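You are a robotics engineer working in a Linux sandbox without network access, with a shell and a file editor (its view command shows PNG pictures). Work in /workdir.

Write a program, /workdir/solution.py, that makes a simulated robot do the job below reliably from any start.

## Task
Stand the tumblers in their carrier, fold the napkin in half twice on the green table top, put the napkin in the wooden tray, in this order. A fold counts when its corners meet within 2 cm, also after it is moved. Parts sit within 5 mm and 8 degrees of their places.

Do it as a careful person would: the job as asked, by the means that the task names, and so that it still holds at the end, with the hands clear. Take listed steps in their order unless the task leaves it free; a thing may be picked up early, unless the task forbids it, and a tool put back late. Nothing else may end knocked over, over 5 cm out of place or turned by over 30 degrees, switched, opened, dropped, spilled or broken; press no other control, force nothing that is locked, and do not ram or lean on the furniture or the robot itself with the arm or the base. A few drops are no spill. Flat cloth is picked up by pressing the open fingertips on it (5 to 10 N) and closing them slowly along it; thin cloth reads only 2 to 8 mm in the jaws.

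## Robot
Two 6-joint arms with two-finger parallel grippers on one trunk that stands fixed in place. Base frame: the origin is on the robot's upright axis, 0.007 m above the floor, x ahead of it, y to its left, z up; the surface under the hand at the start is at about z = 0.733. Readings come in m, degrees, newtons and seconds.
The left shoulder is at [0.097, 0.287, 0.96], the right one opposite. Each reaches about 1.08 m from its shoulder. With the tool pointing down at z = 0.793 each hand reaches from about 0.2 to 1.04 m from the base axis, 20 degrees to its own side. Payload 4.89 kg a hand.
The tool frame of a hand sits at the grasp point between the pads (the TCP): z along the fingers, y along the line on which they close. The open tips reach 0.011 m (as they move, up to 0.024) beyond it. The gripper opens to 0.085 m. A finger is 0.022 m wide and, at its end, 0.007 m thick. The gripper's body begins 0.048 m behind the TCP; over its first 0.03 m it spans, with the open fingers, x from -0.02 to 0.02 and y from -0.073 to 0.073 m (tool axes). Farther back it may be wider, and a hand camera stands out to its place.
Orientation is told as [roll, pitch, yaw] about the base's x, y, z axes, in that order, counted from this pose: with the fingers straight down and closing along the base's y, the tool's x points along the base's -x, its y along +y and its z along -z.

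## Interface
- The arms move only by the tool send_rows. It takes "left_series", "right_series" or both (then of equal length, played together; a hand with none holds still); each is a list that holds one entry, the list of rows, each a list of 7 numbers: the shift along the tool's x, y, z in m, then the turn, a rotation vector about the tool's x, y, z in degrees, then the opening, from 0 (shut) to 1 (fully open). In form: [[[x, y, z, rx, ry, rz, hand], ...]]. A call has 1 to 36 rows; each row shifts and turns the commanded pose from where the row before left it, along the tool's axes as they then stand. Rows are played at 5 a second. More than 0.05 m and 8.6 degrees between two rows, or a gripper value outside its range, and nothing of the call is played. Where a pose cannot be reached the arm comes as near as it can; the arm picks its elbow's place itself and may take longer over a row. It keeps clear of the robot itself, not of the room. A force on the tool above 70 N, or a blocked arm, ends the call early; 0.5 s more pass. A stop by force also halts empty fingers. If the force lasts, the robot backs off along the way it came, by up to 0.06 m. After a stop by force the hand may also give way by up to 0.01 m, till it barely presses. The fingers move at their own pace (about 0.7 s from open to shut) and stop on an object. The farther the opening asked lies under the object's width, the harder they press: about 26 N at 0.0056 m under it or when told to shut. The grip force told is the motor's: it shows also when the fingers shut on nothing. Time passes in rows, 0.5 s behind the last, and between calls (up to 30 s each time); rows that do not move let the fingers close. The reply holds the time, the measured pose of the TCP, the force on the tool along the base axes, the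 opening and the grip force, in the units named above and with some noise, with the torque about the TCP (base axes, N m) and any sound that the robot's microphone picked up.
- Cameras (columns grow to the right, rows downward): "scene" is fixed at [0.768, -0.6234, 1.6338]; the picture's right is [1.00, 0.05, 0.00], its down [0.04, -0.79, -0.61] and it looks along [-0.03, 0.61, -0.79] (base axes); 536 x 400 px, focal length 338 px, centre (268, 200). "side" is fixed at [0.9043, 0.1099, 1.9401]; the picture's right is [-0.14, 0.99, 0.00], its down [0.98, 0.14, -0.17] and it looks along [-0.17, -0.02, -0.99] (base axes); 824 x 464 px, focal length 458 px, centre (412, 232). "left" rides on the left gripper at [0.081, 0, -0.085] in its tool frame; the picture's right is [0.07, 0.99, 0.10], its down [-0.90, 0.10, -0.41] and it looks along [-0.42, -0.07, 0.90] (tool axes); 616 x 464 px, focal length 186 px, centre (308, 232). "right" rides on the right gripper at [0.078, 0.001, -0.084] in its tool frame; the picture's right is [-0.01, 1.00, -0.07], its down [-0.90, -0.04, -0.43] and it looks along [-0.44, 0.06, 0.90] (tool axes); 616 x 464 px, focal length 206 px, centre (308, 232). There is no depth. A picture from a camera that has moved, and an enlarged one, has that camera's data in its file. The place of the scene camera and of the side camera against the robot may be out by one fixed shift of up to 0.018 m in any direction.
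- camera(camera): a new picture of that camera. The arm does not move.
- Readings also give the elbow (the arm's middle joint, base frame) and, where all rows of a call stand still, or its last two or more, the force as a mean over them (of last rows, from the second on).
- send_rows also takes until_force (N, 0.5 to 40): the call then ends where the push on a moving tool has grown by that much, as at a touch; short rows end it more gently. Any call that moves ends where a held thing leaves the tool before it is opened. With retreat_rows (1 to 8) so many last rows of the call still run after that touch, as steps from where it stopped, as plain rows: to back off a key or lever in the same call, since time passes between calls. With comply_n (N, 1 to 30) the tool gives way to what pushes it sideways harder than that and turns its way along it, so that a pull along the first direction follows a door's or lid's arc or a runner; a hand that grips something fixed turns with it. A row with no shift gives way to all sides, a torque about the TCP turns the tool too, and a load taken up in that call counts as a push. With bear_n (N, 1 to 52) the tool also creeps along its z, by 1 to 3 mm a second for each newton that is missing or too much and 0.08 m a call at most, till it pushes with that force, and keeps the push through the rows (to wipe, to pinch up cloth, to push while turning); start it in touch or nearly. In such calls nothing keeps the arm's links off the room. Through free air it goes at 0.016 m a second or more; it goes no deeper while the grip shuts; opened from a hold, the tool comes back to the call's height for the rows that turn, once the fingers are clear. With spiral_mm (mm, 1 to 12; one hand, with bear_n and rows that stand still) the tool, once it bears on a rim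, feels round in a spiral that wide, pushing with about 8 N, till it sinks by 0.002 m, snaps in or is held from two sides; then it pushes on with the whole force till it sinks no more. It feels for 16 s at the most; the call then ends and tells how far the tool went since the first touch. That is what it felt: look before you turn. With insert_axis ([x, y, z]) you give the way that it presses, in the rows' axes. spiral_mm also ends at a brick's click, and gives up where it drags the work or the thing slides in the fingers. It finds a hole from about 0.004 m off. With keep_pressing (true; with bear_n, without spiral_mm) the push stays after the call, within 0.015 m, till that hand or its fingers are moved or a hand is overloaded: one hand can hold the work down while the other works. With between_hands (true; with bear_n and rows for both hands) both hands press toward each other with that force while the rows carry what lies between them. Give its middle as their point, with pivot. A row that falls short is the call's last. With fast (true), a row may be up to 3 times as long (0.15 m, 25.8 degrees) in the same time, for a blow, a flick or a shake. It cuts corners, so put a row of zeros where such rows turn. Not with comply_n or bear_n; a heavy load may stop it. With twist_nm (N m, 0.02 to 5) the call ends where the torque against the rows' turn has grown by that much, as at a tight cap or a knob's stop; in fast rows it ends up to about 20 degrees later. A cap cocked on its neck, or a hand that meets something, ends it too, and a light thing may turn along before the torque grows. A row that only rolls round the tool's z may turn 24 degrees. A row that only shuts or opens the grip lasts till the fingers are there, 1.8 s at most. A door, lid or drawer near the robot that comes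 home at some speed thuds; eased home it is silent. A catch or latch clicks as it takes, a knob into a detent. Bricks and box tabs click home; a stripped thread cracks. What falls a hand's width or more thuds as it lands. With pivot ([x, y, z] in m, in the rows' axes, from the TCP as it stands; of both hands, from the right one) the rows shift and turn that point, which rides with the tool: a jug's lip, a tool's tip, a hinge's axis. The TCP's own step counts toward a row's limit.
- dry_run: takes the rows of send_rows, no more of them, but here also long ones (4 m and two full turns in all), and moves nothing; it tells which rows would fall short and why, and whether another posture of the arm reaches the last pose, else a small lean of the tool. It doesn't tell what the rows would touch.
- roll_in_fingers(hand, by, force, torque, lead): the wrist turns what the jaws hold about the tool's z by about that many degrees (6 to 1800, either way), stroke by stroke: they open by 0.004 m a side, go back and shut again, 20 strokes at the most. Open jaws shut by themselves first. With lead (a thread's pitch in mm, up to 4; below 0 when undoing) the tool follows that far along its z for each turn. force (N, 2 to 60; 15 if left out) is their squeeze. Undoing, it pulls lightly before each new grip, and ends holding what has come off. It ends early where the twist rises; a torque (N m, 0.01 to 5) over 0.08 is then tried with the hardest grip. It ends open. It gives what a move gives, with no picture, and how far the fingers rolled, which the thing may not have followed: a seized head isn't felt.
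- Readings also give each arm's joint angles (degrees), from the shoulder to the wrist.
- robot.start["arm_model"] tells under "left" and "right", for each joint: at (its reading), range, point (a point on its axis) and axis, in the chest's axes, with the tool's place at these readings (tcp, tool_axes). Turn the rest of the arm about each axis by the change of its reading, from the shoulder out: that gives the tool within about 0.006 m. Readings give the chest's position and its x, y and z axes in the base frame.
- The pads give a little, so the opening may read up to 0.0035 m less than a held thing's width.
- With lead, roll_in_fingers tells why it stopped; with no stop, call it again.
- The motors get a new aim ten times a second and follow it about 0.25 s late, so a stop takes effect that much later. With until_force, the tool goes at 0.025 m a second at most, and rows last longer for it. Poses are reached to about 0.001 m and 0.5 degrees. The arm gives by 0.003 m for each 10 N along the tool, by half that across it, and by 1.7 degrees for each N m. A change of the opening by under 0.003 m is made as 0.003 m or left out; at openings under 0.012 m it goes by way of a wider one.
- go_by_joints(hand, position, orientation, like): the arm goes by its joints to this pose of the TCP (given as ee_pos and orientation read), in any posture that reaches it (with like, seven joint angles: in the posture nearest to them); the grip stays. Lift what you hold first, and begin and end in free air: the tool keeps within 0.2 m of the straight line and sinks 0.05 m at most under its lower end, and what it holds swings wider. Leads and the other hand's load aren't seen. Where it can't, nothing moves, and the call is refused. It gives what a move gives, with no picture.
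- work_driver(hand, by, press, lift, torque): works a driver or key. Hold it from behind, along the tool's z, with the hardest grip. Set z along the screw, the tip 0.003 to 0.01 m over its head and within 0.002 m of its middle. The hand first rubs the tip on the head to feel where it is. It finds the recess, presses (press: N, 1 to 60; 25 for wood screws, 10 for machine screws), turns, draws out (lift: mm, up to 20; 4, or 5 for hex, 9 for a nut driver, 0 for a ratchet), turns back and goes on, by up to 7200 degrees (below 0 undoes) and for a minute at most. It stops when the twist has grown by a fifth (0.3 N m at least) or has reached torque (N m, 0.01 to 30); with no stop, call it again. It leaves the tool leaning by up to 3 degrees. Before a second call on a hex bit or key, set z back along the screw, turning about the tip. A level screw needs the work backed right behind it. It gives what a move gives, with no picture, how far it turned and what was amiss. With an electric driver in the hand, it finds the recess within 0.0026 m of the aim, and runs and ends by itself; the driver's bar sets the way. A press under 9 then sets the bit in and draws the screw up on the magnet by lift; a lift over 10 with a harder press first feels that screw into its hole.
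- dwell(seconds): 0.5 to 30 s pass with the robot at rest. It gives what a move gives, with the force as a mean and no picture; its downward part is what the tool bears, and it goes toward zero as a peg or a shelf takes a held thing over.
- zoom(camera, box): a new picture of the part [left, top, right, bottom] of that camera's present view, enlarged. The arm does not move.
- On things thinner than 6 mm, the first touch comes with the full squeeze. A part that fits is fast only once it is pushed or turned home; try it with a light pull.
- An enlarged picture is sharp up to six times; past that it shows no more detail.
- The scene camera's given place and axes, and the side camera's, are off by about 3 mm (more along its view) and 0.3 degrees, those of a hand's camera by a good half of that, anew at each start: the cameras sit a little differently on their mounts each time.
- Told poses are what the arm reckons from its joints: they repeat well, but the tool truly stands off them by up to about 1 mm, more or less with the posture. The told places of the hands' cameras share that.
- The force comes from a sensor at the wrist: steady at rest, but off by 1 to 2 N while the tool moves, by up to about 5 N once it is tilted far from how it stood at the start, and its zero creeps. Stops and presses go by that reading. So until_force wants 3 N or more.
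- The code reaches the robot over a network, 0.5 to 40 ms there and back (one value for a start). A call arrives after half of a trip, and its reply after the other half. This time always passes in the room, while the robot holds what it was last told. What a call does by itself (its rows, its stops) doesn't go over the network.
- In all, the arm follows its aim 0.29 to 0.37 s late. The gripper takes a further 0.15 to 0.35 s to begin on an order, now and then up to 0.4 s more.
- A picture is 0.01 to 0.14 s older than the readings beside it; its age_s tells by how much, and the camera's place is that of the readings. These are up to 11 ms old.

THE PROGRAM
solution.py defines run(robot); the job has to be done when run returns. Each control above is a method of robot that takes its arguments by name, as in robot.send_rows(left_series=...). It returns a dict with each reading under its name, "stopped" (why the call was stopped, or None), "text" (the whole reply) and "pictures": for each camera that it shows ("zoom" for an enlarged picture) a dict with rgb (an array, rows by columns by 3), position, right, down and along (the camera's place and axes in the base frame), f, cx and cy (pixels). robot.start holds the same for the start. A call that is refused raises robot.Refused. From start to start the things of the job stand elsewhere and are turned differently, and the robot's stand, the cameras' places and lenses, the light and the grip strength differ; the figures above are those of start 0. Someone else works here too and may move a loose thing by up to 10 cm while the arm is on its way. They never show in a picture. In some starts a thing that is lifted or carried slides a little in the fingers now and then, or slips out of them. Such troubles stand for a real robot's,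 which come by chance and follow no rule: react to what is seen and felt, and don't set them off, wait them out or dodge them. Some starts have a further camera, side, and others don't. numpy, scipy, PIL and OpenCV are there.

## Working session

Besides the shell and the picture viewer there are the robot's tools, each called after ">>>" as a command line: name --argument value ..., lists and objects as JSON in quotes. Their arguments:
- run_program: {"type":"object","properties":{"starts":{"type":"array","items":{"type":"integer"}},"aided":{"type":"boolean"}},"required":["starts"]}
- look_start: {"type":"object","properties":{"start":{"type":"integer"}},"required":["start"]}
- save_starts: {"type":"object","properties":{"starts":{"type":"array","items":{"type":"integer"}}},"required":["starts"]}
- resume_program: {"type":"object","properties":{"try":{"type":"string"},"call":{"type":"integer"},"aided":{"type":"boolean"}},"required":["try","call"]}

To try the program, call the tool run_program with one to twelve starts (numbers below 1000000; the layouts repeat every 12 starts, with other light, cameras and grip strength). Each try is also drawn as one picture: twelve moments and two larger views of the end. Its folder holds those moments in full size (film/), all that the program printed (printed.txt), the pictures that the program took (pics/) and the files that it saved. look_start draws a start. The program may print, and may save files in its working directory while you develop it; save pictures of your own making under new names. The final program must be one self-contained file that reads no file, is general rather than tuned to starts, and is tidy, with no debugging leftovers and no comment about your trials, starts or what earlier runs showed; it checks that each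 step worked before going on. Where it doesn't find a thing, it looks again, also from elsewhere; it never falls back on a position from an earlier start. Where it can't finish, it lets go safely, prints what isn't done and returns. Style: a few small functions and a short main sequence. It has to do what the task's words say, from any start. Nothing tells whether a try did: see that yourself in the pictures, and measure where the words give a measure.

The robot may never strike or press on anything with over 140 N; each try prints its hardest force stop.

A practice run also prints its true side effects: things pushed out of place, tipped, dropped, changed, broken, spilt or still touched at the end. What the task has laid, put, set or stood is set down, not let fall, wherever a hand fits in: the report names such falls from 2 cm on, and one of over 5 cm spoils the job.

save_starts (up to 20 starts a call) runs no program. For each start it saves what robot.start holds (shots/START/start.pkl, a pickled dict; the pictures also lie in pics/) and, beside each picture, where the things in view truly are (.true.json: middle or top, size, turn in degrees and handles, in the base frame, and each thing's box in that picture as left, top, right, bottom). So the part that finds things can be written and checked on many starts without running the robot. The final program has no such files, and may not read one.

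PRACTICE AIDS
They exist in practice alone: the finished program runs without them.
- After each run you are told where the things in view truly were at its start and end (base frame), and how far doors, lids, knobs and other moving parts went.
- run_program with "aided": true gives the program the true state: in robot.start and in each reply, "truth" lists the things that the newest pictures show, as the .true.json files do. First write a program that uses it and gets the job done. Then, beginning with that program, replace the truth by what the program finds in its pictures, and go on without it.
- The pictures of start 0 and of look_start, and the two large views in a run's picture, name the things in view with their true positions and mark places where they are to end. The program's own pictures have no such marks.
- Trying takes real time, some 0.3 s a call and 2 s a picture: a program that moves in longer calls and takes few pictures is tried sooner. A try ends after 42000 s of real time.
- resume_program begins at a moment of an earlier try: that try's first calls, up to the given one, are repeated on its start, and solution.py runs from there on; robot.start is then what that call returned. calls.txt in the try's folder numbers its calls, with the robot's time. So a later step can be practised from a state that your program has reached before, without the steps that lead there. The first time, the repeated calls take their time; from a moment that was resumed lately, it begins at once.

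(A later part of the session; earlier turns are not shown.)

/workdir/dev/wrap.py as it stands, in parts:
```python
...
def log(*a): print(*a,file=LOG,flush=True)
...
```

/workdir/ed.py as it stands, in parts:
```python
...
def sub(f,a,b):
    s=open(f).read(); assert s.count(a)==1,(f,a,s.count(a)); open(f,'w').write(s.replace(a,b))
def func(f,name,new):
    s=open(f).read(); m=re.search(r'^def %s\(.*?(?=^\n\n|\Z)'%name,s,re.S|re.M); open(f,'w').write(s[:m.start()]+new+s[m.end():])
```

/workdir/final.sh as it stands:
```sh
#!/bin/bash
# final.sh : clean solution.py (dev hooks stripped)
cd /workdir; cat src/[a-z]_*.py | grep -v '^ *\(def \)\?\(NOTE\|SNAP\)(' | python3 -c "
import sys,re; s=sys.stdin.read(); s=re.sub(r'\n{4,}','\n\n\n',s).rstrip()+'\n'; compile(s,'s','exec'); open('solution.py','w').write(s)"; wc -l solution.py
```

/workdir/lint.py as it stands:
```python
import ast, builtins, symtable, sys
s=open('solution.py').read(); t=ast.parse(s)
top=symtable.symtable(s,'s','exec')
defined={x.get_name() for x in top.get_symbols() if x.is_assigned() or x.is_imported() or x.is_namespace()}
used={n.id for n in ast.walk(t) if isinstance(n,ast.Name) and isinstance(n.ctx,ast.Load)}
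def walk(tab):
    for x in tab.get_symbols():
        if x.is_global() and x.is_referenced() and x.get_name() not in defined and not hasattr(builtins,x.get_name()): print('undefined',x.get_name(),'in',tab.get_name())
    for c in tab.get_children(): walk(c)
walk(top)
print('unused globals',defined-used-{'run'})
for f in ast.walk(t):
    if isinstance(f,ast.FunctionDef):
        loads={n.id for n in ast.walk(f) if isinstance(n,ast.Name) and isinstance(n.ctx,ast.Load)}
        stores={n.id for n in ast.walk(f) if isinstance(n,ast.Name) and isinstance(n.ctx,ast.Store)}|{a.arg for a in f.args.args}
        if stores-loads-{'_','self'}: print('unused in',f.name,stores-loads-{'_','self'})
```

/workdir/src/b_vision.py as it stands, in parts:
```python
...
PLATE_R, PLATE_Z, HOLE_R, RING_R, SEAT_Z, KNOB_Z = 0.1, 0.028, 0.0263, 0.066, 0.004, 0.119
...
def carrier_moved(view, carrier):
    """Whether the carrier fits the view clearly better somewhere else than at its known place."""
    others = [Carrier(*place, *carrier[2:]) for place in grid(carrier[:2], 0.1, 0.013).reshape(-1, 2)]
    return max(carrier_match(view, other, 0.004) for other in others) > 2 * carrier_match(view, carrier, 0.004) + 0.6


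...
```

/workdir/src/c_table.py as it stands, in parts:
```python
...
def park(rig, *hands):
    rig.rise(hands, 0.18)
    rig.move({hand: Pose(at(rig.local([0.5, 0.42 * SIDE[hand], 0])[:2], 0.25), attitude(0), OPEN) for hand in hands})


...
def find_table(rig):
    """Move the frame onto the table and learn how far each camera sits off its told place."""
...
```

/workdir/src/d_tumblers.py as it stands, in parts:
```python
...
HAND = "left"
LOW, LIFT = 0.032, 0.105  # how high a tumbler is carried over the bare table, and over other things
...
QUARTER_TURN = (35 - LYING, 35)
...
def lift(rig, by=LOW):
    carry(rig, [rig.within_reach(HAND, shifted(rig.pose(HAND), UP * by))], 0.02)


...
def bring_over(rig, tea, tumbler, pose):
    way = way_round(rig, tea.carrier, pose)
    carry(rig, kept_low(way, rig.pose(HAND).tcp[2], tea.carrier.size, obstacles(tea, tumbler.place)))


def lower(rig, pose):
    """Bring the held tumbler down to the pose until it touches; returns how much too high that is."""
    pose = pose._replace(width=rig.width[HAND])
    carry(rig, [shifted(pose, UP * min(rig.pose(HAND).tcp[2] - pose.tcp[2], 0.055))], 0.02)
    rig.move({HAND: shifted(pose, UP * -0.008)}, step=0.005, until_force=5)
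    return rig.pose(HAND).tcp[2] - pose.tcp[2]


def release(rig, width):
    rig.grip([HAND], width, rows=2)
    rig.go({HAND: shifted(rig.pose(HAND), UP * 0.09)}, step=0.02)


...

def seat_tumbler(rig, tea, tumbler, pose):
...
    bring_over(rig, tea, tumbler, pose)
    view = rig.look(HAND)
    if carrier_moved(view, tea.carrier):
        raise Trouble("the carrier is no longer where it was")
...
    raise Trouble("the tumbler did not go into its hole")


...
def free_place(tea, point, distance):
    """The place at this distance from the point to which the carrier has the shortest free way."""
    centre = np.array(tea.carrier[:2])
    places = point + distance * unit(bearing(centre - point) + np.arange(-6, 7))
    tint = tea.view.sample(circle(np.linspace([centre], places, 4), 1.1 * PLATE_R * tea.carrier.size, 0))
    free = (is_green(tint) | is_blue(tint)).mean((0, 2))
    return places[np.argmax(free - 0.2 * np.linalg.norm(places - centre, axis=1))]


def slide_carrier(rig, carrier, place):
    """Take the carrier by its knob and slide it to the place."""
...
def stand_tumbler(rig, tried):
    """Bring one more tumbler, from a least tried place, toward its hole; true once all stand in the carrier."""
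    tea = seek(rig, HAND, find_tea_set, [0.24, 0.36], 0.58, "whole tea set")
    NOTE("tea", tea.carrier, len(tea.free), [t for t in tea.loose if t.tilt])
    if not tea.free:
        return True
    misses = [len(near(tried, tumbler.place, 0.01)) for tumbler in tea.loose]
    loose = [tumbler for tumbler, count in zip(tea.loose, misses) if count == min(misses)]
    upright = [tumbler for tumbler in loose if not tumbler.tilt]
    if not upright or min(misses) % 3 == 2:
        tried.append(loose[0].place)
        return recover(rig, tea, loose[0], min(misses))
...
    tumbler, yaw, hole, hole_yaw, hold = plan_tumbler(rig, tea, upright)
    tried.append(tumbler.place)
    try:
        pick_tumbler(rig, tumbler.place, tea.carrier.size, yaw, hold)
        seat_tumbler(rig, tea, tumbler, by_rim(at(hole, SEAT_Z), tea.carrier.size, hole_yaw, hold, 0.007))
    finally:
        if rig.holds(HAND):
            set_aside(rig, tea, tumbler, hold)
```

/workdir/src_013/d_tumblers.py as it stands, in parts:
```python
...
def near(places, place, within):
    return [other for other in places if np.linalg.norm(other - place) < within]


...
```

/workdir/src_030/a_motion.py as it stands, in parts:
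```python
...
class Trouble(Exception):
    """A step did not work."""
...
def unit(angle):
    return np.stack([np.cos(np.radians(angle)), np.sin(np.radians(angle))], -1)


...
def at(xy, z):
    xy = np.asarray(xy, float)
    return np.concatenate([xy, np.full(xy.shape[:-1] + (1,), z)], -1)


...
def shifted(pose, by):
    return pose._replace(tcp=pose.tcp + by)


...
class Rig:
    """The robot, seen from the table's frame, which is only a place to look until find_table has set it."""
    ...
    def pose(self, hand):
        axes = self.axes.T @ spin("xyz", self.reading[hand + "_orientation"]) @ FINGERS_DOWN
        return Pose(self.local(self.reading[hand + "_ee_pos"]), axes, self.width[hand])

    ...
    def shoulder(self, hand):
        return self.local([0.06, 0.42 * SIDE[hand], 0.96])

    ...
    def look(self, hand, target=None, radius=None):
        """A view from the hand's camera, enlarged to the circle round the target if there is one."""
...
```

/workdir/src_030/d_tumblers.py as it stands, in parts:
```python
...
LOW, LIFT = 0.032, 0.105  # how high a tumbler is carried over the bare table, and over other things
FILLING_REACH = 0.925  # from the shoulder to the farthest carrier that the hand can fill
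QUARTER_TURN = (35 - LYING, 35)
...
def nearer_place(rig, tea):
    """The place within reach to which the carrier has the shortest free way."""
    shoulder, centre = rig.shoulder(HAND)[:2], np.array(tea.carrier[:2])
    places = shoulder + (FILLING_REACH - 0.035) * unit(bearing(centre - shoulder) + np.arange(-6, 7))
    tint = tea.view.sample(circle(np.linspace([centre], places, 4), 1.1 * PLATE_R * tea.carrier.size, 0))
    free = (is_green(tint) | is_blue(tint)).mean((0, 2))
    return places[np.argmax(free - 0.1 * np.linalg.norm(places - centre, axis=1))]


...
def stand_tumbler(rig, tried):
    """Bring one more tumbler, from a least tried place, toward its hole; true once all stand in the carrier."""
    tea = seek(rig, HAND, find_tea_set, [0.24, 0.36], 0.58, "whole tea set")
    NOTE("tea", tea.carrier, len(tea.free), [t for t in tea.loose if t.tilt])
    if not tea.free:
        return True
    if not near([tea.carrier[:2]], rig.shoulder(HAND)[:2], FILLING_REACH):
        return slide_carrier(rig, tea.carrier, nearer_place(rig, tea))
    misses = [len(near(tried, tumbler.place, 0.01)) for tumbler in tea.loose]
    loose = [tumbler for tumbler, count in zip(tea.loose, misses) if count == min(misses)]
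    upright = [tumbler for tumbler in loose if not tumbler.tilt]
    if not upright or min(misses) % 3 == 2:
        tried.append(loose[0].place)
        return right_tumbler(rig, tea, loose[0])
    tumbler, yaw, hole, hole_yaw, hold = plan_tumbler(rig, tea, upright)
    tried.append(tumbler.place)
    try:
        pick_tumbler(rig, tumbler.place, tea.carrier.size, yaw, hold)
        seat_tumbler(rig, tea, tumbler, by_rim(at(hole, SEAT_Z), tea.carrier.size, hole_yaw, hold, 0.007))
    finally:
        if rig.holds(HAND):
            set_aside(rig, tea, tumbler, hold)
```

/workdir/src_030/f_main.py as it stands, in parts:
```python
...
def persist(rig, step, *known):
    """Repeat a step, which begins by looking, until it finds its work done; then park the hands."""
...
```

View /workdir/v/a.png

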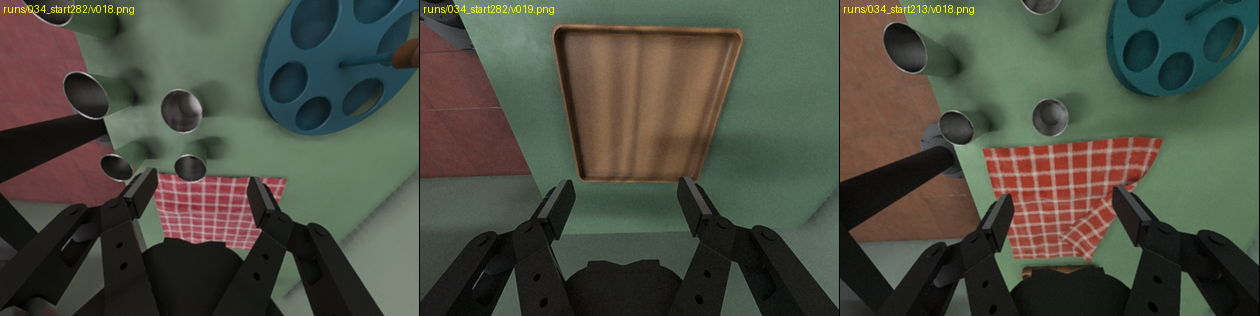

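```bash
cd /workdir && cp src_030/c_table.py src/c_table.py && python3 - <<'E'
from ed import *
D='src/d_tumblers.py'
func(D,'seat_tumbler','''def seat_tumbler(rig, tea, tumbler, pose):
    """Carry the tumbler over its hole, take a closer look, and feel round until it sinks in."""
    bring_over(rig, tea, tumbler, pose)
    view = rig.look(HAND)
    if carrier_moved(view, tea.carrier):
        raise Trouble("the carrier is no longer where it was")
    correction = np.subtract(fitted(view, tea.carrier, 2) or tea.carrier, tea.carrier)[:2]
    for aside in (0, *(0.005 * unit(144 * np.arange(5)))):
        if lower(rig, shifted(pose, at(correction + aside, 0))) < 0.019:
            return release(rig, pose.width)
        lift(rig, 0.008)
    raise Trouble("the tumbler did not go into its hole")
''')
sub(D,'FILLING_REACH = 0.925  # from the shoulder to the farthest carrier that the hand can fill','FILLING_REACH = 0.987  # from the shoulder to the farthest hole that the hand can fill')
sub(D,'''    if not near([tea.carrier[:2]], rig.shoulder(HAND)[:2], FILLING_REACH):
        return slide_carrier(rig, tea.carrier, free_place(tea, rig.shoulder(HAND)[:2], FILLING_REACH - 0.035))
''','''    shoulder = rig.shoulder(HAND)[:2]
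    if np.linalg.norm(tea.free - shoulder, axis=1).max() > FILLING_REACH:
        return slide_carrier(rig, tea.carrier, free_place(tea, shoulder, FILLING_REACH - PLATE_R))
''')
sub(D,'free - 0.1 * np.linalg.norm(places - centre','free - 0.2 * np.linalg.norm(places - centre')
E
diff -r src_030 src | grep -c '^[<>]'
cat > dev/t10.py <<'E'

# ---- experiment: tumblers only; aim 6.5 mm off the hole on purpose
_fitted=fitted; RNG=np.random.default_rng(3)
def fitted(view,carrier,count):
    c=_fitted(view,carrier,count)
    if count==4 or c is None: return c
    e=0.0065*unit(RNG.uniform(0,360)+1000*carrier.size); log('AIM OFF',e)
    return c._replace(x=c.x+e[0],y=c.y+e[1])
def _run(robot):
    rig=Rig(robot); find_table(rig); park(rig,'right'); persist(rig,stand_tumbler,[])
E
./build.sh dev/t10.py
```

```text
63
```

>>> run_program --starts '[282,214,269,273]' --aided true

```text
start 282: the program ran to its end; ended at 214 s after 140 calls; force stops 0; side effects: none; picture: runs/035_start282/film.png
truly, at the start (base frame, m): tumbler carrier middle [0.96, 0.389, 0.8], turned -152.0 degrees; steel tea tumbler middle [0.759, 0.203, 0.775], turned -69.0 degrees; steel tea tumbler middle [0.623, 0.185, 0.775], turned -136.0 degrees; steel tea tumbler middle [0.599, 0.406, 0.775], turned 142.0 degrees; steel tea tumbler middle [0.609, 0.304, 0.775], turned -80.0 degrees; steel tea tumbler middle [0.741, 0.301, 0.775], turned -28.0 degrees; steel tea tumbler middle [0.707, 0.477, 0.775], turned -39.0 degrees; napkin middle [0.836, -0.034, 0.737], its own corners [[0.642, 0.124, 0.737], [0.674, -0.226, 0.737], [1.03, -0.194, 0.737], [0.997, 0.157, 0.737]], 99% lying open; green table top top [0.935, -0.022, 0.736], turned -87.0 degrees; tea tray top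 [0.842, -0.39, 0.741], turned -90.0 degrees
truly, at the end (base frame, m): tumbler carrier middle [0.959, 0.392, 0.8], turned -153.0 degrees; steel tea tumbler middle [0.963, 0.465, 0.779], turned -111.0 degrees; steel tea tumbler middle [0.897, 0.362, 0.779], turned 177.0 degrees; steel tea tumbler middle [0.898, 0.431, 0.779], turned 142.0 degrees; steel tea tumbler middle [0.954, 0.32, 0.779], turned -49.0 degrees; steel tea tumbler middle [1.017, 0.353, 0.779], turned 93.0 degrees; steel tea tumbler middle [1.023, 0.423, 0.779], turned -49.0 degrees; napkin middle [0.836, -0.034, 0.737], its own corners [[0.642, 0.124, 0.737], [0.674, -0.226, 0.737], [1.03, -0.194, 0.737], [0.997, 0.157, 0.737]], 99% lying open; green table top top [0.935, -0.022, 0.736], turned -87.0 degrees; tea tray top [0.842, -0.39, 0.741], turned -90.0 degrees; wooden tray middle [0.842, -0.39, 0.747], turned -90.0 degrees

start 214: the program ran to its end; ended at 215 s after 141 calls; force stops 0; side effects: none; picture: runs/035_start214/film.png
truly, at the start (base frame, m): tumbler carrier middle [0.922, 0.419, 0.803], turned 23.0 degrees; steel tea tumbler middle [0.868, 0.616, 0.78], turned -176.0 degrees; steel tea tumbler middle [0.675, 0.301, 0.78], turned 136.0 degrees; steel tea tumbler middle [0.681, 0.52, 0.78], turned -131.0 degrees; steel tea tumbler middle [0.764, 0.302, 0.78], turned -71.0 degrees; steel tea tumbler middle [0.758, 0.436, 0.78], turned -102.0 degrees; steel tea tumbler middle [0.692, 0.375, 0.78], turned 75.0 degrees; napkin middle [0.874, 0.071, 0.747], its own corners [[0.686, 0.236, 0.746], [0.706, -0.116, 0.746], [1.063, -0.095, 0.746], [1.042, 0.257, 0.746]], 99% lying open; green table top top [0.971, 0.083, 0.746], turned -89.0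 degrees; tea tray top [0.877, -0.323, 0.751], turned -117.0 degrees
truly, at the end (base frame, m): tumbler carrier middle [0.921, 0.42, 0.803], turned 24.0 degrees; steel tea tumbler middle [0.978, 0.444, 0.784], turned -175.0 degrees; steel tea tumbler middle [0.863, 0.395, 0.784], turned -144.0 degrees; steel tea tumbler middle [0.871, 0.455, 0.784], turned -132.0 degrees; steel tea tumbler middle [0.926, 0.482, 0.784], turned -119.0 degrees; steel tea tumbler middle [0.973, 0.381, 0.784], turned -17.0 degrees; steel tea tumbler middle [0.914, 0.356, 0.784], turned 83.0 degrees; napkin middle [0.874, 0.071, 0.747], its own corners [[0.686, 0.236, 0.746], [0.706, -0.116, 0.746], [1.063, -0.095, 0.746], [1.042, 0.257, 0.746]], 99% lying open; green table top top [0.971, 0.083, 0.746], turned -89.0 degrees; tea tray top [0.877, -0.323, 0.751], turned -117.0 degrees
Looking again, because the tumbler is no longer where it was.

start 269: the program ran to its end; ended at 234 s after 164 calls; force stops 0; side effects: none; picture: runs/035_start269/film.png
truly, at the start (base frame, m): tumbler carrier middle [0.938, 0.168, 0.794], turned -67.0 degrees; steel tea tumbler middle [0.669, 0.13, 0.772], turned 163.0 degrees; steel tea tumbler middle [0.694, 0.471, 0.772], turned 13.0 degrees; steel tea tumbler middle [0.697, 0.291, 0.772], turned -92.0 degrees; steel tea tumbler middle [0.91, 0.381, 0.772], turned -127.0 degrees; steel tea tumbler middle [0.766, 0.174, 0.772], turned -95.0 degrees; steel tea tumbler middle [0.814, 0.369, 0.772], turned -83.0 degrees; napkin middle [0.791, -0.124, 0.741], its own corners [[0.645, 0.073, 0.739], [0.604, -0.278, 0.739], [0.959, -0.312, 0.746], [0.845, 0.016, 0.742]], 86% lying open; green table top top [0.92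, -0.137, 0.738], turned -97.0 degrees; tea tray top [0.837, -0.527, 0.743], turned -74.0 degrees
truly, at the end (base frame, m): tumbler carrier middle [0.939, 0.169, 0.794], turned -69.0 degrees; steel tea tumbler middle [0.961, 0.113, 0.776], turned -150.0 degrees; steel tea tumbler middle [0.878, 0.179, 0.776], turned 73.0 degrees; steel tea tumbler middle [0.9, 0.12, 0.776], turned -79.0 degrees; steel tea tumbler middle [0.978, 0.216, 0.776], turned -157.0 degrees; steel tea tumbler middle [1.0, 0.159, 0.776], turned -120.0 degrees; steel tea tumbler middle [0.916, 0.228, 0.776], turned -102.0 degrees; napkin middle [0.791, -0.124, 0.741], its own corners [[0.645, 0.073, 0.739], [0.604, -0.278, 0.739], [0.959, -0.312, 0.746], [0.845, 0.016, 0.742]], 86% lying open; green table top top [0.92, -0.137, 0.738], turned -97.0 degrees; tea tray top [0.837, -0.527, 0.743], turned -74.0 degrees; wooden tray middle [0.837, -0.527, 0.749], turned -74.0 degrees

start 273: the program ran to its end; ended at 216 s after 153 calls; force stops 0; side effects: none; picture: runs/035_start273/film.png
truly, at the start (base frame, m): tumbler carrier middle [0.967, 0.445, 0.803], turned -25.0 degrees; steel tea tumbler middle [0.643, 0.311, 0.781], turned 165.0 degrees; steel tea tumbler middle [0.606, 0.411, 0.781], turned 111.0 degrees; steel tea tumbler middle [0.602, 0.532, 0.781], turned -131.0 degrees; steel tea tumbler middle [0.785, 0.324, 0.781], turned -82.0 degrees; steel tea tumbler middle [0.666, 0.569, 0.781], turned -8.0 degrees; steel tea tumbler middle [0.778, 0.464, 0.781], turned -12.0 degrees; napkin middle [0.815, 0.099, 0.749], its own corners [[0.639, 0.258, 0.747], [0.666, -0.094, 0.747], [0.797, -0.003, 0.747], [0.995, 0.277, 0.76]], 82% lying open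; green table top top [0.95, 0.106, 0.746], turned -86.0 degrees; tea tray top [0.809, -0.239, 0.751], turned -85.0 degrees; wooden tray middle [0.809, -0.239, 0.757], turned -85.0 degrees
truly, at the end (base frame, m): tumbler carrier middle [0.966, 0.441, 0.803], turned -25.0 degrees; steel tea tumbler middle [0.972, 0.378, 0.784], turned -163.0 degrees; steel tea tumbler middle [0.909, 0.467, 0.784], turned 107.0 degrees; steel tea tumbler middle [0.915, 0.406, 0.784], turned -164.0 degrees; steel tea tumbler middle [1.019, 0.478, 0.784], turned -79.0 degrees; steel tea tumbler middle [0.96, 0.503, 0.784], turned -42.0 degrees; steel tea tumbler middle [1.022, 0.415, 0.784], turned 2.0 degrees; napkin middle [0.815, 0.099, 0.749], its own corners [[0.639, 0.258, 0.747], [0.666, -0.094, 0.747], [0.797, -0.003, 0.747], [0.995, 0.277, 0.76]], 82% lying open; green table top top [0.95, 0.106, 0.746], turned -86.0 degrees; tea tray top [0.809, -0.239, 0.751], turned -85.0 degrees; wooden tray middle [0.809, -0.239, 0.757], turned -85.0 degrees
Looking again, because the tumbler is no longer where it was.
```

```bash
cd /workdir && ./final.sh; python3 lint.py; awk 'length>120' solution.py; grep -n "NOTE\|SNAP\|truth\|open(" solution.py; wc solution.py; cp solution.py solution_036.py; rm -rf src_036; cp -r src src_036; ls
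```

```text
1080 solution.py
unused globals set()
 1080  6400 50380 solution.py
build.sh
dev
ed.py
edge.py
ev1.py
ev2.py
ev3.py
falses.pkl
falses.py
final.sh
folds.py
grow.py
hov.py
intray.py
it2.py
it3.py
it4.py
lg.sh
lint.py
m25.py
m30.py
m31.py
margins.py
mont.py
nap.py
ng.sh
pc.py
pics
pv.py
q1.py
q10.py
q11.py
q12.pkl
q12.py
q13.py
q14.py
q2.py
q3.py
q4.py
q5.py
q6.py
q7.pkl
q7.py
q8.py
q9.py
runs
shots
show.sh
solution.py
solution_021.py
solution_023.py
solution_025.py
solution_026.py
solution_030.py
solution_036.py
src
src_013
src_017
src_018
src_020
src_021
src_022
src_023
src_025
src_026
src_030
src_036
start0
summ.py
v
vlib.py
```

```bash
cd /workdir && sed -n 1,520p solution.py
```

```text
"""Stand the tumblers in their carrier, fold the napkin twice and lay it in the tray.

Things are found with the hands' cameras. The napkin is always taken by its faces, after
open fingers have pressed on it and slid it a little over the table's edge.

Once the table is found, all places are in its frame: x inward from the near edge,
y along that edge to the left, z up from the top. Metres and degrees throughout.
"""
from collections import namedtuple
from itertools import islice, takewhile

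import cv2
import numpy as np
from scipy import interpolate, ndimage, optimize
from scipy.spatial.transform import Rotation

SIDE = {"left": 1, "right": -1}
OPEN = 0.085
UP = np.array([0.0, 0.0, 1.0])
FINGERS_DOWN = np.diag([-1.0, 1.0, -1.0])

Pose = namedtuple("Pose", "tcp axes width")


class Trouble(Exception):
    """A step did not work."""


# ---------------------------------------------------------------- moving

def spin(axis, angle):
    return Rotation.from_euler(axis, angle, degrees=True).as_matrix()


def unit(angle):
    return np.stack([np.cos(np.radians(angle)), np.sin(np.radians(angle))], -1)


def bearing(v):
    return np.degrees(np.arctan2(v[1], v[0]))


def wrap(angle, period=360):
    return (angle + period / 2) % period - period / 2


def at(xy, z):
    xy = np.asarray(xy, float)
    return np.concatenate([xy, np.full(xy.shape[:-1] + (1,), z)], -1)


def attitude(yaw, lean=0.0):
    """Tool axes: the fingers lean toward the bearing yaw and close across it."""
    return spin("z", yaw) @ spin("y", -lean) @ FINGERS_DOWN


def tip_reach(width):
    """How far the fingertips, which move on an arc, stand out beyond the TCP."""
    return 0.024 - 0.057 + np.sqrt(0.057 ** 2 - (width / 2 - 0.005) ** 2)


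def tips(point, axes, width, shut_to=None):
    """The pose with the fingertips at this point (once they have shut to shut_to)."""
    reach = tip_reach(width if shut_to is None else shut_to)
    return Pose(np.asarray(point, float) - axes[:, 2] * reach, axes, width)


def yaw_of(pose):
    return wrap(bearing(pose.axes[:, 1]) - 90)


def shifted(pose, by):
    return pose._replace(tcp=pose.tcp + by)


def rows_between(a, b, count):
    turn = Rotation.from_matrix(a.axes.T @ b.axes).as_rotvec(degrees=True) / count
    frames = a.axes @ Rotation.from_rotvec(np.outer(range(count), turn), degrees=True).as_matrix()
    step = (b.tcp - a.tcp) / count
    return [[*map(float, step @ f), *map(float, turn), min(float(b.width) / OPEN, 1.0)] for f in frames]


class Rig:
    """The robot, seen from the table's frame, which is only a place to look until find_table has set it."""

    def __init__(self, robot):
        self.robot, self.reading = robot, robot.start
        self.origin, self.axes = np.array([0.6, 0.0, 0.735]), np.eye(3)
        self.width = dict.fromkeys(SIDE, OPEN)
        self.camera_error = dict.fromkeys(SIDE, np.zeros(3))

    def local(self, point):
        return (np.asarray(point) - self.origin) @ self.axes

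    def pose(self, hand):
        axes = self.axes.T @ spin("xyz", self.reading[hand + "_orientation"]) @ FINGERS_DOWN
        return Pose(self.local(self.reading[hand + "_ee_pos"]), axes, self.width[hand])

    def gap(self, hand):
        return self.reading[hand + "_grip_width"]

    def push(self, hands):
        return np.array([self.reading[hand + "_force"][2] for hand in hands])

    def holds(self, hand):
        return self.gap(hand) > self.width[hand] + (0.003 if self.width[hand] else 0.0003)

    def shoulder(self, hand):
        return self.local([0.06, 0.42 * SIDE[hand], 0.96])

    def reaches(self, hand, pose):
        """Whether upper arm and forearm span the way from the shoulder to the wrist."""
        wrist = pose.tcp - 0.242 * pose.axes[:, 2] - self.shoulder(hand)
        offset = np.degrees(np.arcsin(0.1335 / max(np.hypot(*wrist[:2]), 0.1335)))
        normal = at(unit(bearing(wrist) + SIDE[hand] * offset + 90), 0)
        link = np.cross(pose.axes[:, 2], normal)
        wrist = wrist - 0.1 * link / np.linalg.norm(link)
        return np.linalg.norm(wrist - normal * (wrist @ normal)) < 0.805

    def within_reach(self, hand, pose):
        """The pose, drawn toward the robot as far as the arm needs."""
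        nearer = (shifted(pose, [-back, 0, 0]) for back in np.arange(0, 0.25, 0.005))
        return next((other for other in nearer if self.reaches(hand, other)), pose)

    def move(self, *stages, step=0.045, **options):
        """Go through the stages, each a pose for one or both hands, in straight lines; true on arrival."""
        last = {hand: self.pose(hand) for hand in stages[0]}
        rows = {hand: [] for hand in last}
        for stage in stages:
            count = 1 + int(max(max(
                np.linalg.norm(pose.tcp - last[hand].tcp) / step,
                Rotation.from_matrix(last[hand].axes.T @ pose.axes).magnitude() / np.radians(8),
            ) for hand, pose in stage.items()))
            for hand, pose in stage.items():
                rows[hand] += rows_between(last[hand], pose, count)
            last = stage
        for first in range(0, len(rows[hand]), 36):
            series = {hand + "_series": [part[first:first + 36]] for hand, part in rows.items()}
            self.reading = self.robot.send_rows(**series, **options)
            self.width.update({hand: series[hand + "_series"][0][-1][6] * OPEN for hand in rows})
            if self.reading["stopped"]:
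                break
        return all(np.linalg.norm(self.pose(hand).tcp - pose.tcp) < 0.004 for hand, pose in last.items())

    def go(self, *stages, **options):
        """A move that has to arrive."""
        if not self.move(*stages, **options) and (self.reading["stopped"] or not self.move(stages[-1], until_force=10)):
            raise Trouble(self.reading["stopped"] or "a hand did not get to its place")

    def travel(self, hand, pose, *then):
        """Cross free air to the pose, keeping in reach and within the wrist's range, then go straight on."""
        start, end = self.pose(hand), self.within_reach(hand, pose)
        halfway = Pose((start.tcp + end.tcp) / 2, spin("z", (yaw_of(start) - yaw_of(end)) / 2) @ end.axes, end.width)
        self.go(*[{hand: p} for p in (self.within_reach(hand, halfway), end, *then)])

    def grip(self, hands, width, rows=1, **options):
        self.move(*[{hand: self.pose(hand)._replace(width=width) for hand in hands}] * rows, **options)

    def rise(self, hands, height):
        ways = {hand: UP * max(height - self.pose(hand).tcp[2], 0) for hand in hands}
        stage = {hand: self.within_reach(hand, shifted(self.pose(hand), way)) for hand, way in ways.items()}
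        if not self.move(stage):
            self.move(stage)

    def view(self, hand, shot):
        pose = self.pose(hand)._replace(width=self.gap(hand))
        place = self.local(shot["position"]) - pose.axes @ self.camera_error[hand]
        axes = np.array([shot["right"], shot["down"], shot["along"]]) @ self.axes
        return View(shot["rgb"], place, axes, shot["f"], [shot["cx"], shot["cy"]], pose)

    def look(self, hand, target=None, radius=None):
        """A view from the hand's camera, enlarged to the circle round the target if there is one."""
        whole = self.view(hand, self.robot.camera(camera=hand)["pictures"][hand])
        if target is None:
            return whole
        seen = whole.pixels(circle(target, radius, 0.02)).clip(0, whole.tint.shape[1::-1])
        box = [int(edge) for edge in (*seen.min(0), *seen.max(0))]
        return self.view(hand, self.robot.zoom(camera=hand, box=box)["pictures"]["zoom"])


def first_in_reach(rig, stages):
    """The first of these stages that the hands reach with some way to spare, or else the last."""
    for stage in stages:
        if all(rig.reaches(hand, shifted(pose, [0.02, 0, 0])) for hand, pose in stage.items()):
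            break
    return stage


# ---------------------------------------------------------------- seeing

def hand_boxes(width):
    """One half (y > 0) of the hand as boxes in tool axes; the first five show in its camera."""
    w, t = width / 2, tip_reach(width)
    return np.array([
        [[-0.011, w, t - 0.04], [0.011, w + 0.008, t]],
        [[-0.011, w, t - 0.04], [0.011, w + 0.016, t - 0.024]],
        [[-0.02, w - 0.012, -0.07], [0.02, w + 0.013, t - 0.039]],
        [[-0.014, w, -0.07], [0.014, w + 0.031, t - 0.04]],
        [[-0.02, 0, -0.078], [0.02, 0.073, -0.048]],
        [[0, 0, -0.13], [0.11, 0.045, -0.062]],
        [[-0.07, 0, -0.2], [0.045, 0.07, -0.085]],
    ])


class View:
    """A picture as tints: red, blue and brightness, each relative to the table's green."""

    def __init__(self, rgb, place, axes, f, centre, pose):
        self.place, self.axes, self.f, self.centre = place, axes, f, np.array(centre)
        logs = np.log(cv2.GaussianBlur(rgb.astype(np.float32), (0, 0), 0.7) + 4)
        self.tint = np.dstack([logs[..., 0] - logs[..., 1], logs[..., 2] - logs[..., 1], logs.mean(2)])
        hidden = np.zeros(rgb.shape[:2], np.uint8)
        for box in hand_boxes(pose.width)[:5]:
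            for side in (1, -1):
                corners = np.array(np.meshgrid(*box.T)).reshape(3, -1).T * [1, side, 1]
                outline = self.pixels(pose.tcp + corners @ pose.axes.T).clip(-4000, 4000)
                cv2.fillConvexPoly(hidden, cv2.convexHull(outline.astype(np.int32)), 1)
        self.tint[ndimage.binary_dilation(hidden, iterations=5)] = np.nan
        top = self.sample(at(grid([0.3, place[1]], [0.3, 0.4], 0.008), 0))
        green = top[(top[..., 0] + top[..., 1] < -0.15) & (top[..., 1] < -0.03) & (top[..., 0] < 0.12)]
        self.tint -= np.median(green, 0) if len(green) else np.nan

    def pixels(self, points):
        rays = (points - self.place) @ self.axes.T
        return self.centre - 0.5 + self.f * rays[..., :2] / np.maximum(rays[..., 2:], 1e-3)

    def sample(self, points):
        """The tints seen at these points; NaN where they are out of sight."""
        where = self.pixels(points).astype(np.float32).reshape(-1, points.shape[-2], 2)
        seen = cv2.remap(self.tint, where, None, cv2.INTER_LINEAR, borderValue=(np.nan,) * 3)
        return seen.reshape(points.shape)


def grid(centre, half, cell):
    spans = [np.arange(c - h, c + h, cell) for c, h in zip(centre, np.broadcast_to(half, 2))]
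    return np.stack(np.meshgrid(*spans, indexing="ij"), -1)


def circle(centre, radius, z, count=36):
    return at(np.asarray(centre)[..., None, :] + radius * unit(np.arange(count) * 360 / count), z)


def is_green(tint):
    return (abs(tint[..., 0]) < 0.2) & (tint[..., 0] + tint[..., 1] < 0.25)


def is_steel(tint):
    return (abs(tint[..., 0] + tint[..., 1] - 0.5) < 0.27) & (abs(tint[..., 0] - tint[..., 1] - 0.02) < 0.19)


def is_blue(tint):
    return tint[..., 1] - tint[..., 0] > 0.4


def is_warm(tint):
    return (tint[..., 0] > 0.3) & (tint[..., 0] - tint[..., 1] > 0.1)


def largest(mask, weight=None):
    """The connected part of the mask that holds the most weight."""
    labels, count = ndimage.label(mask)
    if not count:
        return mask
    return labels == 1 + np.argmax(ndimage.sum(mask if weight is None else weight, labels, range(1, count + 1)))


def find_edge(view):
    """The point of the table's near edge that lies abreast of the camera."""
    cells = grid([0, view.place[1]], [0.16, 0.4], 0.001)[:, ::8]
    tint = view.sample(at(cells, 0))
    top = ndimage.binary_opening(is_green(tint), np.ones((12, 1)))
    first, columns = top.argmax(0), np.arange(top.shape[1])
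    points = cells[first, columns][(first > 8) & is_warm(tint[first - 8, columns])]
    if len(points) < 20:
        return None
    fit = optimize.least_squares(lambda line: np.polyval(line, points[:, 1]) - points[:, 0],
                                 [0, np.median(points[:, 0])], loss="soft_l1", f_scale=0.001)
    return np.array([np.polyval(fit.x, view.place[1]), view.place[1]])


# Proportions of the tea set for a carrier 0.2 m wide; its real size is measured.
PLATE_R, PLATE_Z, HOLE_R, RING_R, SEAT_Z, KNOB_Z = 0.1, 0.028, 0.0263, 0.066, 0.004, 0.119
RIM_R, RIM_Z, FOOT_R, LYING = 0.0275, 0.071, 0.021, 86
ROUND = unit(np.arange(0, 360, 10))

Carrier = namedtuple("Carrier", "x y turn size")
Tumbler = namedtuple("Tumbler", "place tilt mouth")
TeaSet = namedtuple("TeaSet", "carrier free loose places view")


def holes(carrier):
    return np.array(carrier[:2]) + RING_R * carrier.size * unit(carrier.turn + np.arange(0, 360, 60))


def contrast(view, measure, centres, radius, z, blur):
    """How much the measure is higher just inside these circles than just outside them."""
    inner, outer = (measure(view.sample(circle(centres, radius + side, z))) * 1.0 for side in (-blur, blur))
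    return np.nan_to_num(np.clip(inner - outer, -1, 1)).mean(-1)


def blueness(tint):
    return np.clip(1.25 * (tint[..., 1] - tint[..., 0]), 0, 1)


def blue_shade(tint):
    return np.where(is_blue(tint), -3 * tint[..., 2], np.nan)


def carrier_match(view, carrier, blur):
    """How well the carrier's outline and its holes, empty or filled, fit the view."""
    k = carrier.size
    plate = contrast(view, blueness, carrier[:2], PLATE_R * k, PLATE_Z * k, blur)
    empty = contrast(view, blue_shade, holes(carrier), HOLE_R * k, PLATE_Z * k, blur)
    full = contrast(view, is_steel, holes(carrier), RIM_R * k, (RIM_Z + SEAT_Z) * k, blur + 0.001)
    return 3 * plate + np.maximum(empty, 0.5 * full).sum()


def carrier_moved(view, carrier):
    """Whether the carrier fits the view clearly better somewhere else than at its known place."""
    others = [Carrier(*place, *carrier[2:]) for place in grid(carrier[:2], 0.1, 0.013).reshape(-1, 2)]
    return max(carrier_match(view, other, 0.004) for other in others) > 2 * carrier_match(view, carrier, 0.004) + 0.6


def stencil(outline):
    """Weights that add up what lies inside an outline (in cells) and take off what lies just round it."""
    reach = int(1.25 * abs(outline).max()) + 1
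    polygons = [np.int32(16 * (scale * outline + reach)) for scale in (0.98, 1.25)]
    inner, outer = (cv2.fillConvexPoly(np.zeros((2 * reach + 1,) * 2), polygon, 1, shift=4).T for polygon in polygons)
    return inner / inner.sum() - (outer - inner) / (outer - inner).sum()


def find_shapes(view, test, cells, shapes, least):
    """Yield middle and number of the level shapes (outline, height) that pass the colour test, the clearest first."""
    cell = cells[1, 0, 0] - cells[0, 0, 0]
    tints = {z: view.sample(at(cells, z)) for z in {z for _, z in shapes}}
    passed = {z: np.where(np.isnan(tint[..., 0]), 0.4, test(tint)) for z, tint in tints.items()}
    matches = np.array([cv2.filter2D(passed[z], -1, stencil(outline / cell), borderType=cv2.BORDER_CONSTANT)
                        for outline, z in shapes]).reshape(len(shapes), -1)
    cells = cells.reshape(-1, 2)
    which, where = np.nonzero(matches > least)
    sights = (cells[where] - view.place[:2]) / (1 - np.array([z for _, z in shapes])[which, None] / view.place[2])
    scores = matches[which, where]
    while scores.any():
        i = scores.argmax()
        yield cells[where[i]], which[i]
        scores[np.linalg.norm(sights - sights[i], axis=1) < 0.045] = 0


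def find_rims(view, size, cells):
    return [place for place, _ in find_shapes(view, is_steel, cells, [(ROUND * RIM_R * size, RIM_Z * size)], 0.55)]


def find_tumblers(view, size, cells):
    """The tumblers, be they upright, upside down or on their side."""
    mouths = range(0, 360, 10)
    flank = np.array([[1, RIM_R], [-1, FOOT_R], [-1, -FOOT_R], [1, -RIM_R]]) * [RIM_Z / 2, 0.85] * size
    shapes = [(ROUND * radius * size, RIM_Z * size) for radius in (RIM_R, FOOT_R)]
    shapes += [(flank @ unit(np.array([mouth, mouth + 90])), 0.035 * size) for mouth in mouths]
    ways = [(0, 0), (180, 0)] + [(LYING, mouth) for mouth in mouths]
    return [Tumbler(place, *ways[i]) for place, i in find_shapes(view, is_steel, cells, shapes, 0.55)]


def bare_room(view, cells):
    """How far each cell lies from anything that is not the bare table top."""
    bare = np.pad(ndimage.median_filter(is_green(view.sample(at(cells, 0))), 3), 1)
    return ndimage.distance_transform_edt(bare)[1:-1, 1:-1] * (cells[1, 0, 0] - cells[0, 0, 0])


def fitted(view, carrier, count):
    """The carrier, with so many of its first figures made to fit the view; None where too little of it shows."""
    for blur in (0.007, 0.004, 0.002):
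        simplex = carrier[:count] + np.eye(count + 1, count) * blur * [1, 1, 800, 8][:count]
        fit = optimize.minimize(lambda c: -carrier_match(view, Carrier(*c, *carrier[count:]), blur), carrier[:count],
                                method="Nelder-Mead", options={"initial_simplex": simplex, "maxfev": 120})
        carrier = Carrier(*fit.x, *carrier[count:])
    return carrier if -fit.fun > 2 else None


def find_carrier(view):
    cells = grid([0.33, view.place[1]], [0.33, 0.6], 0.003)
    guesses = [Carrier(*centre, turn, size) for size in (0.85, 0.93, 1.01, 1.1, 1.2)
               for centre, _ in islice(find_shapes(view, is_blue, cells, [(ROUND * PLATE_R * size, PLATE_Z)], 0.2), 1)
               for turn in range(0, 60, 5)]
    return fitted(view, max(guesses, key=lambda guess: carrier_match(view, guess, 0.007)), 4) if guesses else None


def near(places, place, within):
    return [other for other in places if np.linalg.norm(other - place) < within]


def find_tea_set(view):
    """The carrier, its open holes, the tumblers still to go in and the places of all tumblers."""
    carrier = find_carrier(view)
    if carrier is None:
        return None
    cells = grid([0.3, carrier.y - 0.1], [0.32, 0.6], 0.002)
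    table = cv2.convexHull(np.float32([*cells[largest(bare_room(view, cells) > 0.004)], *holes(carrier)]))
    tumblers = [tumbler for tumbler in find_tumblers(view, carrier.size, cells)
                if cv2.pointPolygonTest(table, tuple(tumbler.place), True) > -0.005]
    upright = [tumbler.place for tumbler in tumblers if not tumbler.tilt]
    free = [hole for hole in holes(carrier) if not near(upright, hole, 0.008)]
    loose = [tumbler for tumbler in tumblers if tumbler.tilt or not near(holes(carrier), tumbler.place, 0.008)]
    if free and not loose:
        return None
    return TeaSet(carrier, free, loose[:len(free)], [tumbler.place for tumbler in tumblers], view)


CELL = 0.002


def redness(tint):
    return np.nan_to_num(tint[..., 0] + 0.6 * tint[..., 1])


def cloth_mask(tint, cells, ground=0.0, fringe=8):
    """The reddest thing in sight, on a ground of this redness: its checks, with the pale lines round them."""
    red, on_table = redness(tint), cells[..., 0] > 0.003
    reddest = np.percentile(np.append(red[(red > 0.6) & on_table], 0.9), 92)
    checks = ndimage.binary_opening(red > np.maximum(0.66 * reddest, (reddest + ground) / 2))
    between = ndimage.binary_closing(checks, np.ones((11, 11)))
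    around = (ndimage.distance_transform_edt(~checks) < fringe) & is_warm(tint) & on_table
    return largest(ndimage.binary_fill_holes(between | around), checks & on_table) & checks[on_table].any()


def find_napkin(view, cells=None, tray=None):
    """The points that the napkin covers, on the table top, a little beyond its edge or in the tray."""
    if cells is None:
        cells = grid([0.26, view.place[1]], [0.34, 0.7], CELL)
    floor = np.percentile(redness(view.sample(at(grid([-0.045, view.place[1]], [0.02, 0.3], 0.005), 0))), 70)
    wood = np.median(redness(view.sample(circle(tray.centre, 0.46 * tray.sides.min(), TRAY_Z)))) if tray else 0
    z, fringe = (0.009, 0) if tray else (0.003, 8)
    cloth = cloth_mask(view.sample(at(cells, z)), cells, np.where(cells[..., 0] > 0.003, wood, floor), fringe)
    return cells[cloth] if cloth.sum() > 150 else None


def find_lane(view):
    """The y, as near the robot's middle as may be, at which there is room to turn the napkin."""
    cells = grid([0.19, view.place[1]], [0.13, 0.6], CELL)
    tint = view.sample(at(cells, 0.003))
    clear = (is_green(tint) | ndimage.binary_dilation(cloth_mask(tint, cells), iterations=2)).mean(0) > 0.9
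    room = ndimage.distance_transform_edt(np.pad(clear, 1))[1:-1] * CELL
    return cells[0, np.argmax(np.minimum(room, 0.215) - 0.01 * abs(cells[0, :, 1])), 1] if room.max() > 0.16 else None


TRAY_Z = 0.02

Square = namedtuple("Square", "centre turn sides")


def frame_round(points):
    """The rectangle round the points that lies along most of their outline."""
    hull = cv2.convexHull(points.astype(np.float32))[:, 0].astype(float)
    edges = (hull - np.roll(hull, 1, 0)).T
    turns = np.arange(-45, 45, 0.25)
    votes = np.exp(-(wrap(turns[:, None] - bearing(edges), 90) / 5) ** 2) @ np.hypot(*edges)
    axes = unit(turns[votes.argmax()] + np.array([0, 90]))
    low, high = (hull @ axes.T).min(0), (hull @ axes.T).max(0)
    return Square((low + high) / 2 @ axes, turns[votes.argmax()], high - low)


def corner(points, turn, signs):
    """The outermost corner on the side given by the signs of two axes, turned by turn."""
    axes = unit(turn + np.array([0, 90])) * np.array(signs)[:, None]
    out = points @ axes.T
    close = np.linalg.norm(out - out[out.sum(1).argmax()], axis=1) < 0.025
    return out[close].max(0) @ axes


def find_tray(view):
    cells = grid([0.303, view.place[1]], [0.3, 0.6], CELL)
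    tint = view.sample(at(cells, TRAY_Z))
    wood = is_warm(tint) & ~ndimage.binary_dilation(cloth_mask(tint, cells, fringe=0), iterations=2)
    wood = largest(ndimage.binary_opening(wood, np.ones((5, 5))))
    tray = frame_round(cells[wood]) if wood.sum() > 2000 else None
    return tray if tray and tray.sides.min() > max(0.18, 0.92 * tray.sides.max()) else None


# ---------------------------------------------------------------- the table

CAMERA = np.array([0.08, 0.0, -0.083])


def vantage(rig, hand, target, height):
    """A pose in reach from which the hand's camera sees the target as steeply as it can."""
    yaw = np.clip(bearing(target - rig.shoulder(hand)[:2]), -15, 15)
    for lean in range(-8, 45, 2):
        axes, ray = attitude(yaw, lean), attitude(yaw, lean + 8)[:, 2]
        pose = Pose(at(target, 0) + ray * height / ray[2] - axes @ CAMERA, axes, OPEN)
        if rig.reaches(hand, pose):
            break
    return pose


def seek(rig, hand, find, target, height, what):
    """Look for a thing from above the target and, failing that, more widely from other places."""
    for offset, higher, spread in (([0, 0], 0, 0.7), ([0.08, -0.1], 0.05, 1), ([-0.04, 0.12], 0.05, 1)):
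        place = np.add(target, offset)
        rig.travel(hand, vantage(rig, hand, place, height + higher))
        found = find(rig.look(hand, place, spread * (height + higher)))
        if found is not None:
            return found
    raise Trouble(f"the {what} is not to be seen")


def park(rig, *hands):
    rig.rise(hands, 0.18)
    rig.move({hand: Pose(at(rig.local([0.5, 0.42 * SIDE[hand], 0])[:2], 0.25), attitude(0), OPEN) for hand in hands})


def see_edge(rig, yaw, height):
    """One point of the near edge from each hand's camera, held straight above it."""
    axes = attitude(yaw)
    for x, y, higher in ((0.02, 0.33, 0), (0.02, 0.24, 0.05), (-0.06, 0.3, 0.08)):
        cameras = {hand: np.array([x, y * side, height + higher]) for hand, side in SIDE.items()}
        rig.go({hand: Pose(camera - axes @ CAMERA, axes, OPEN) for hand, camera in cameras.items()})
        found = [find_edge(rig.look(hand)) for hand in SIDE]
        if all(point is not None for point in found):
            return np.array(found)
    raise Trouble("the table's edge is not to be seen")
```

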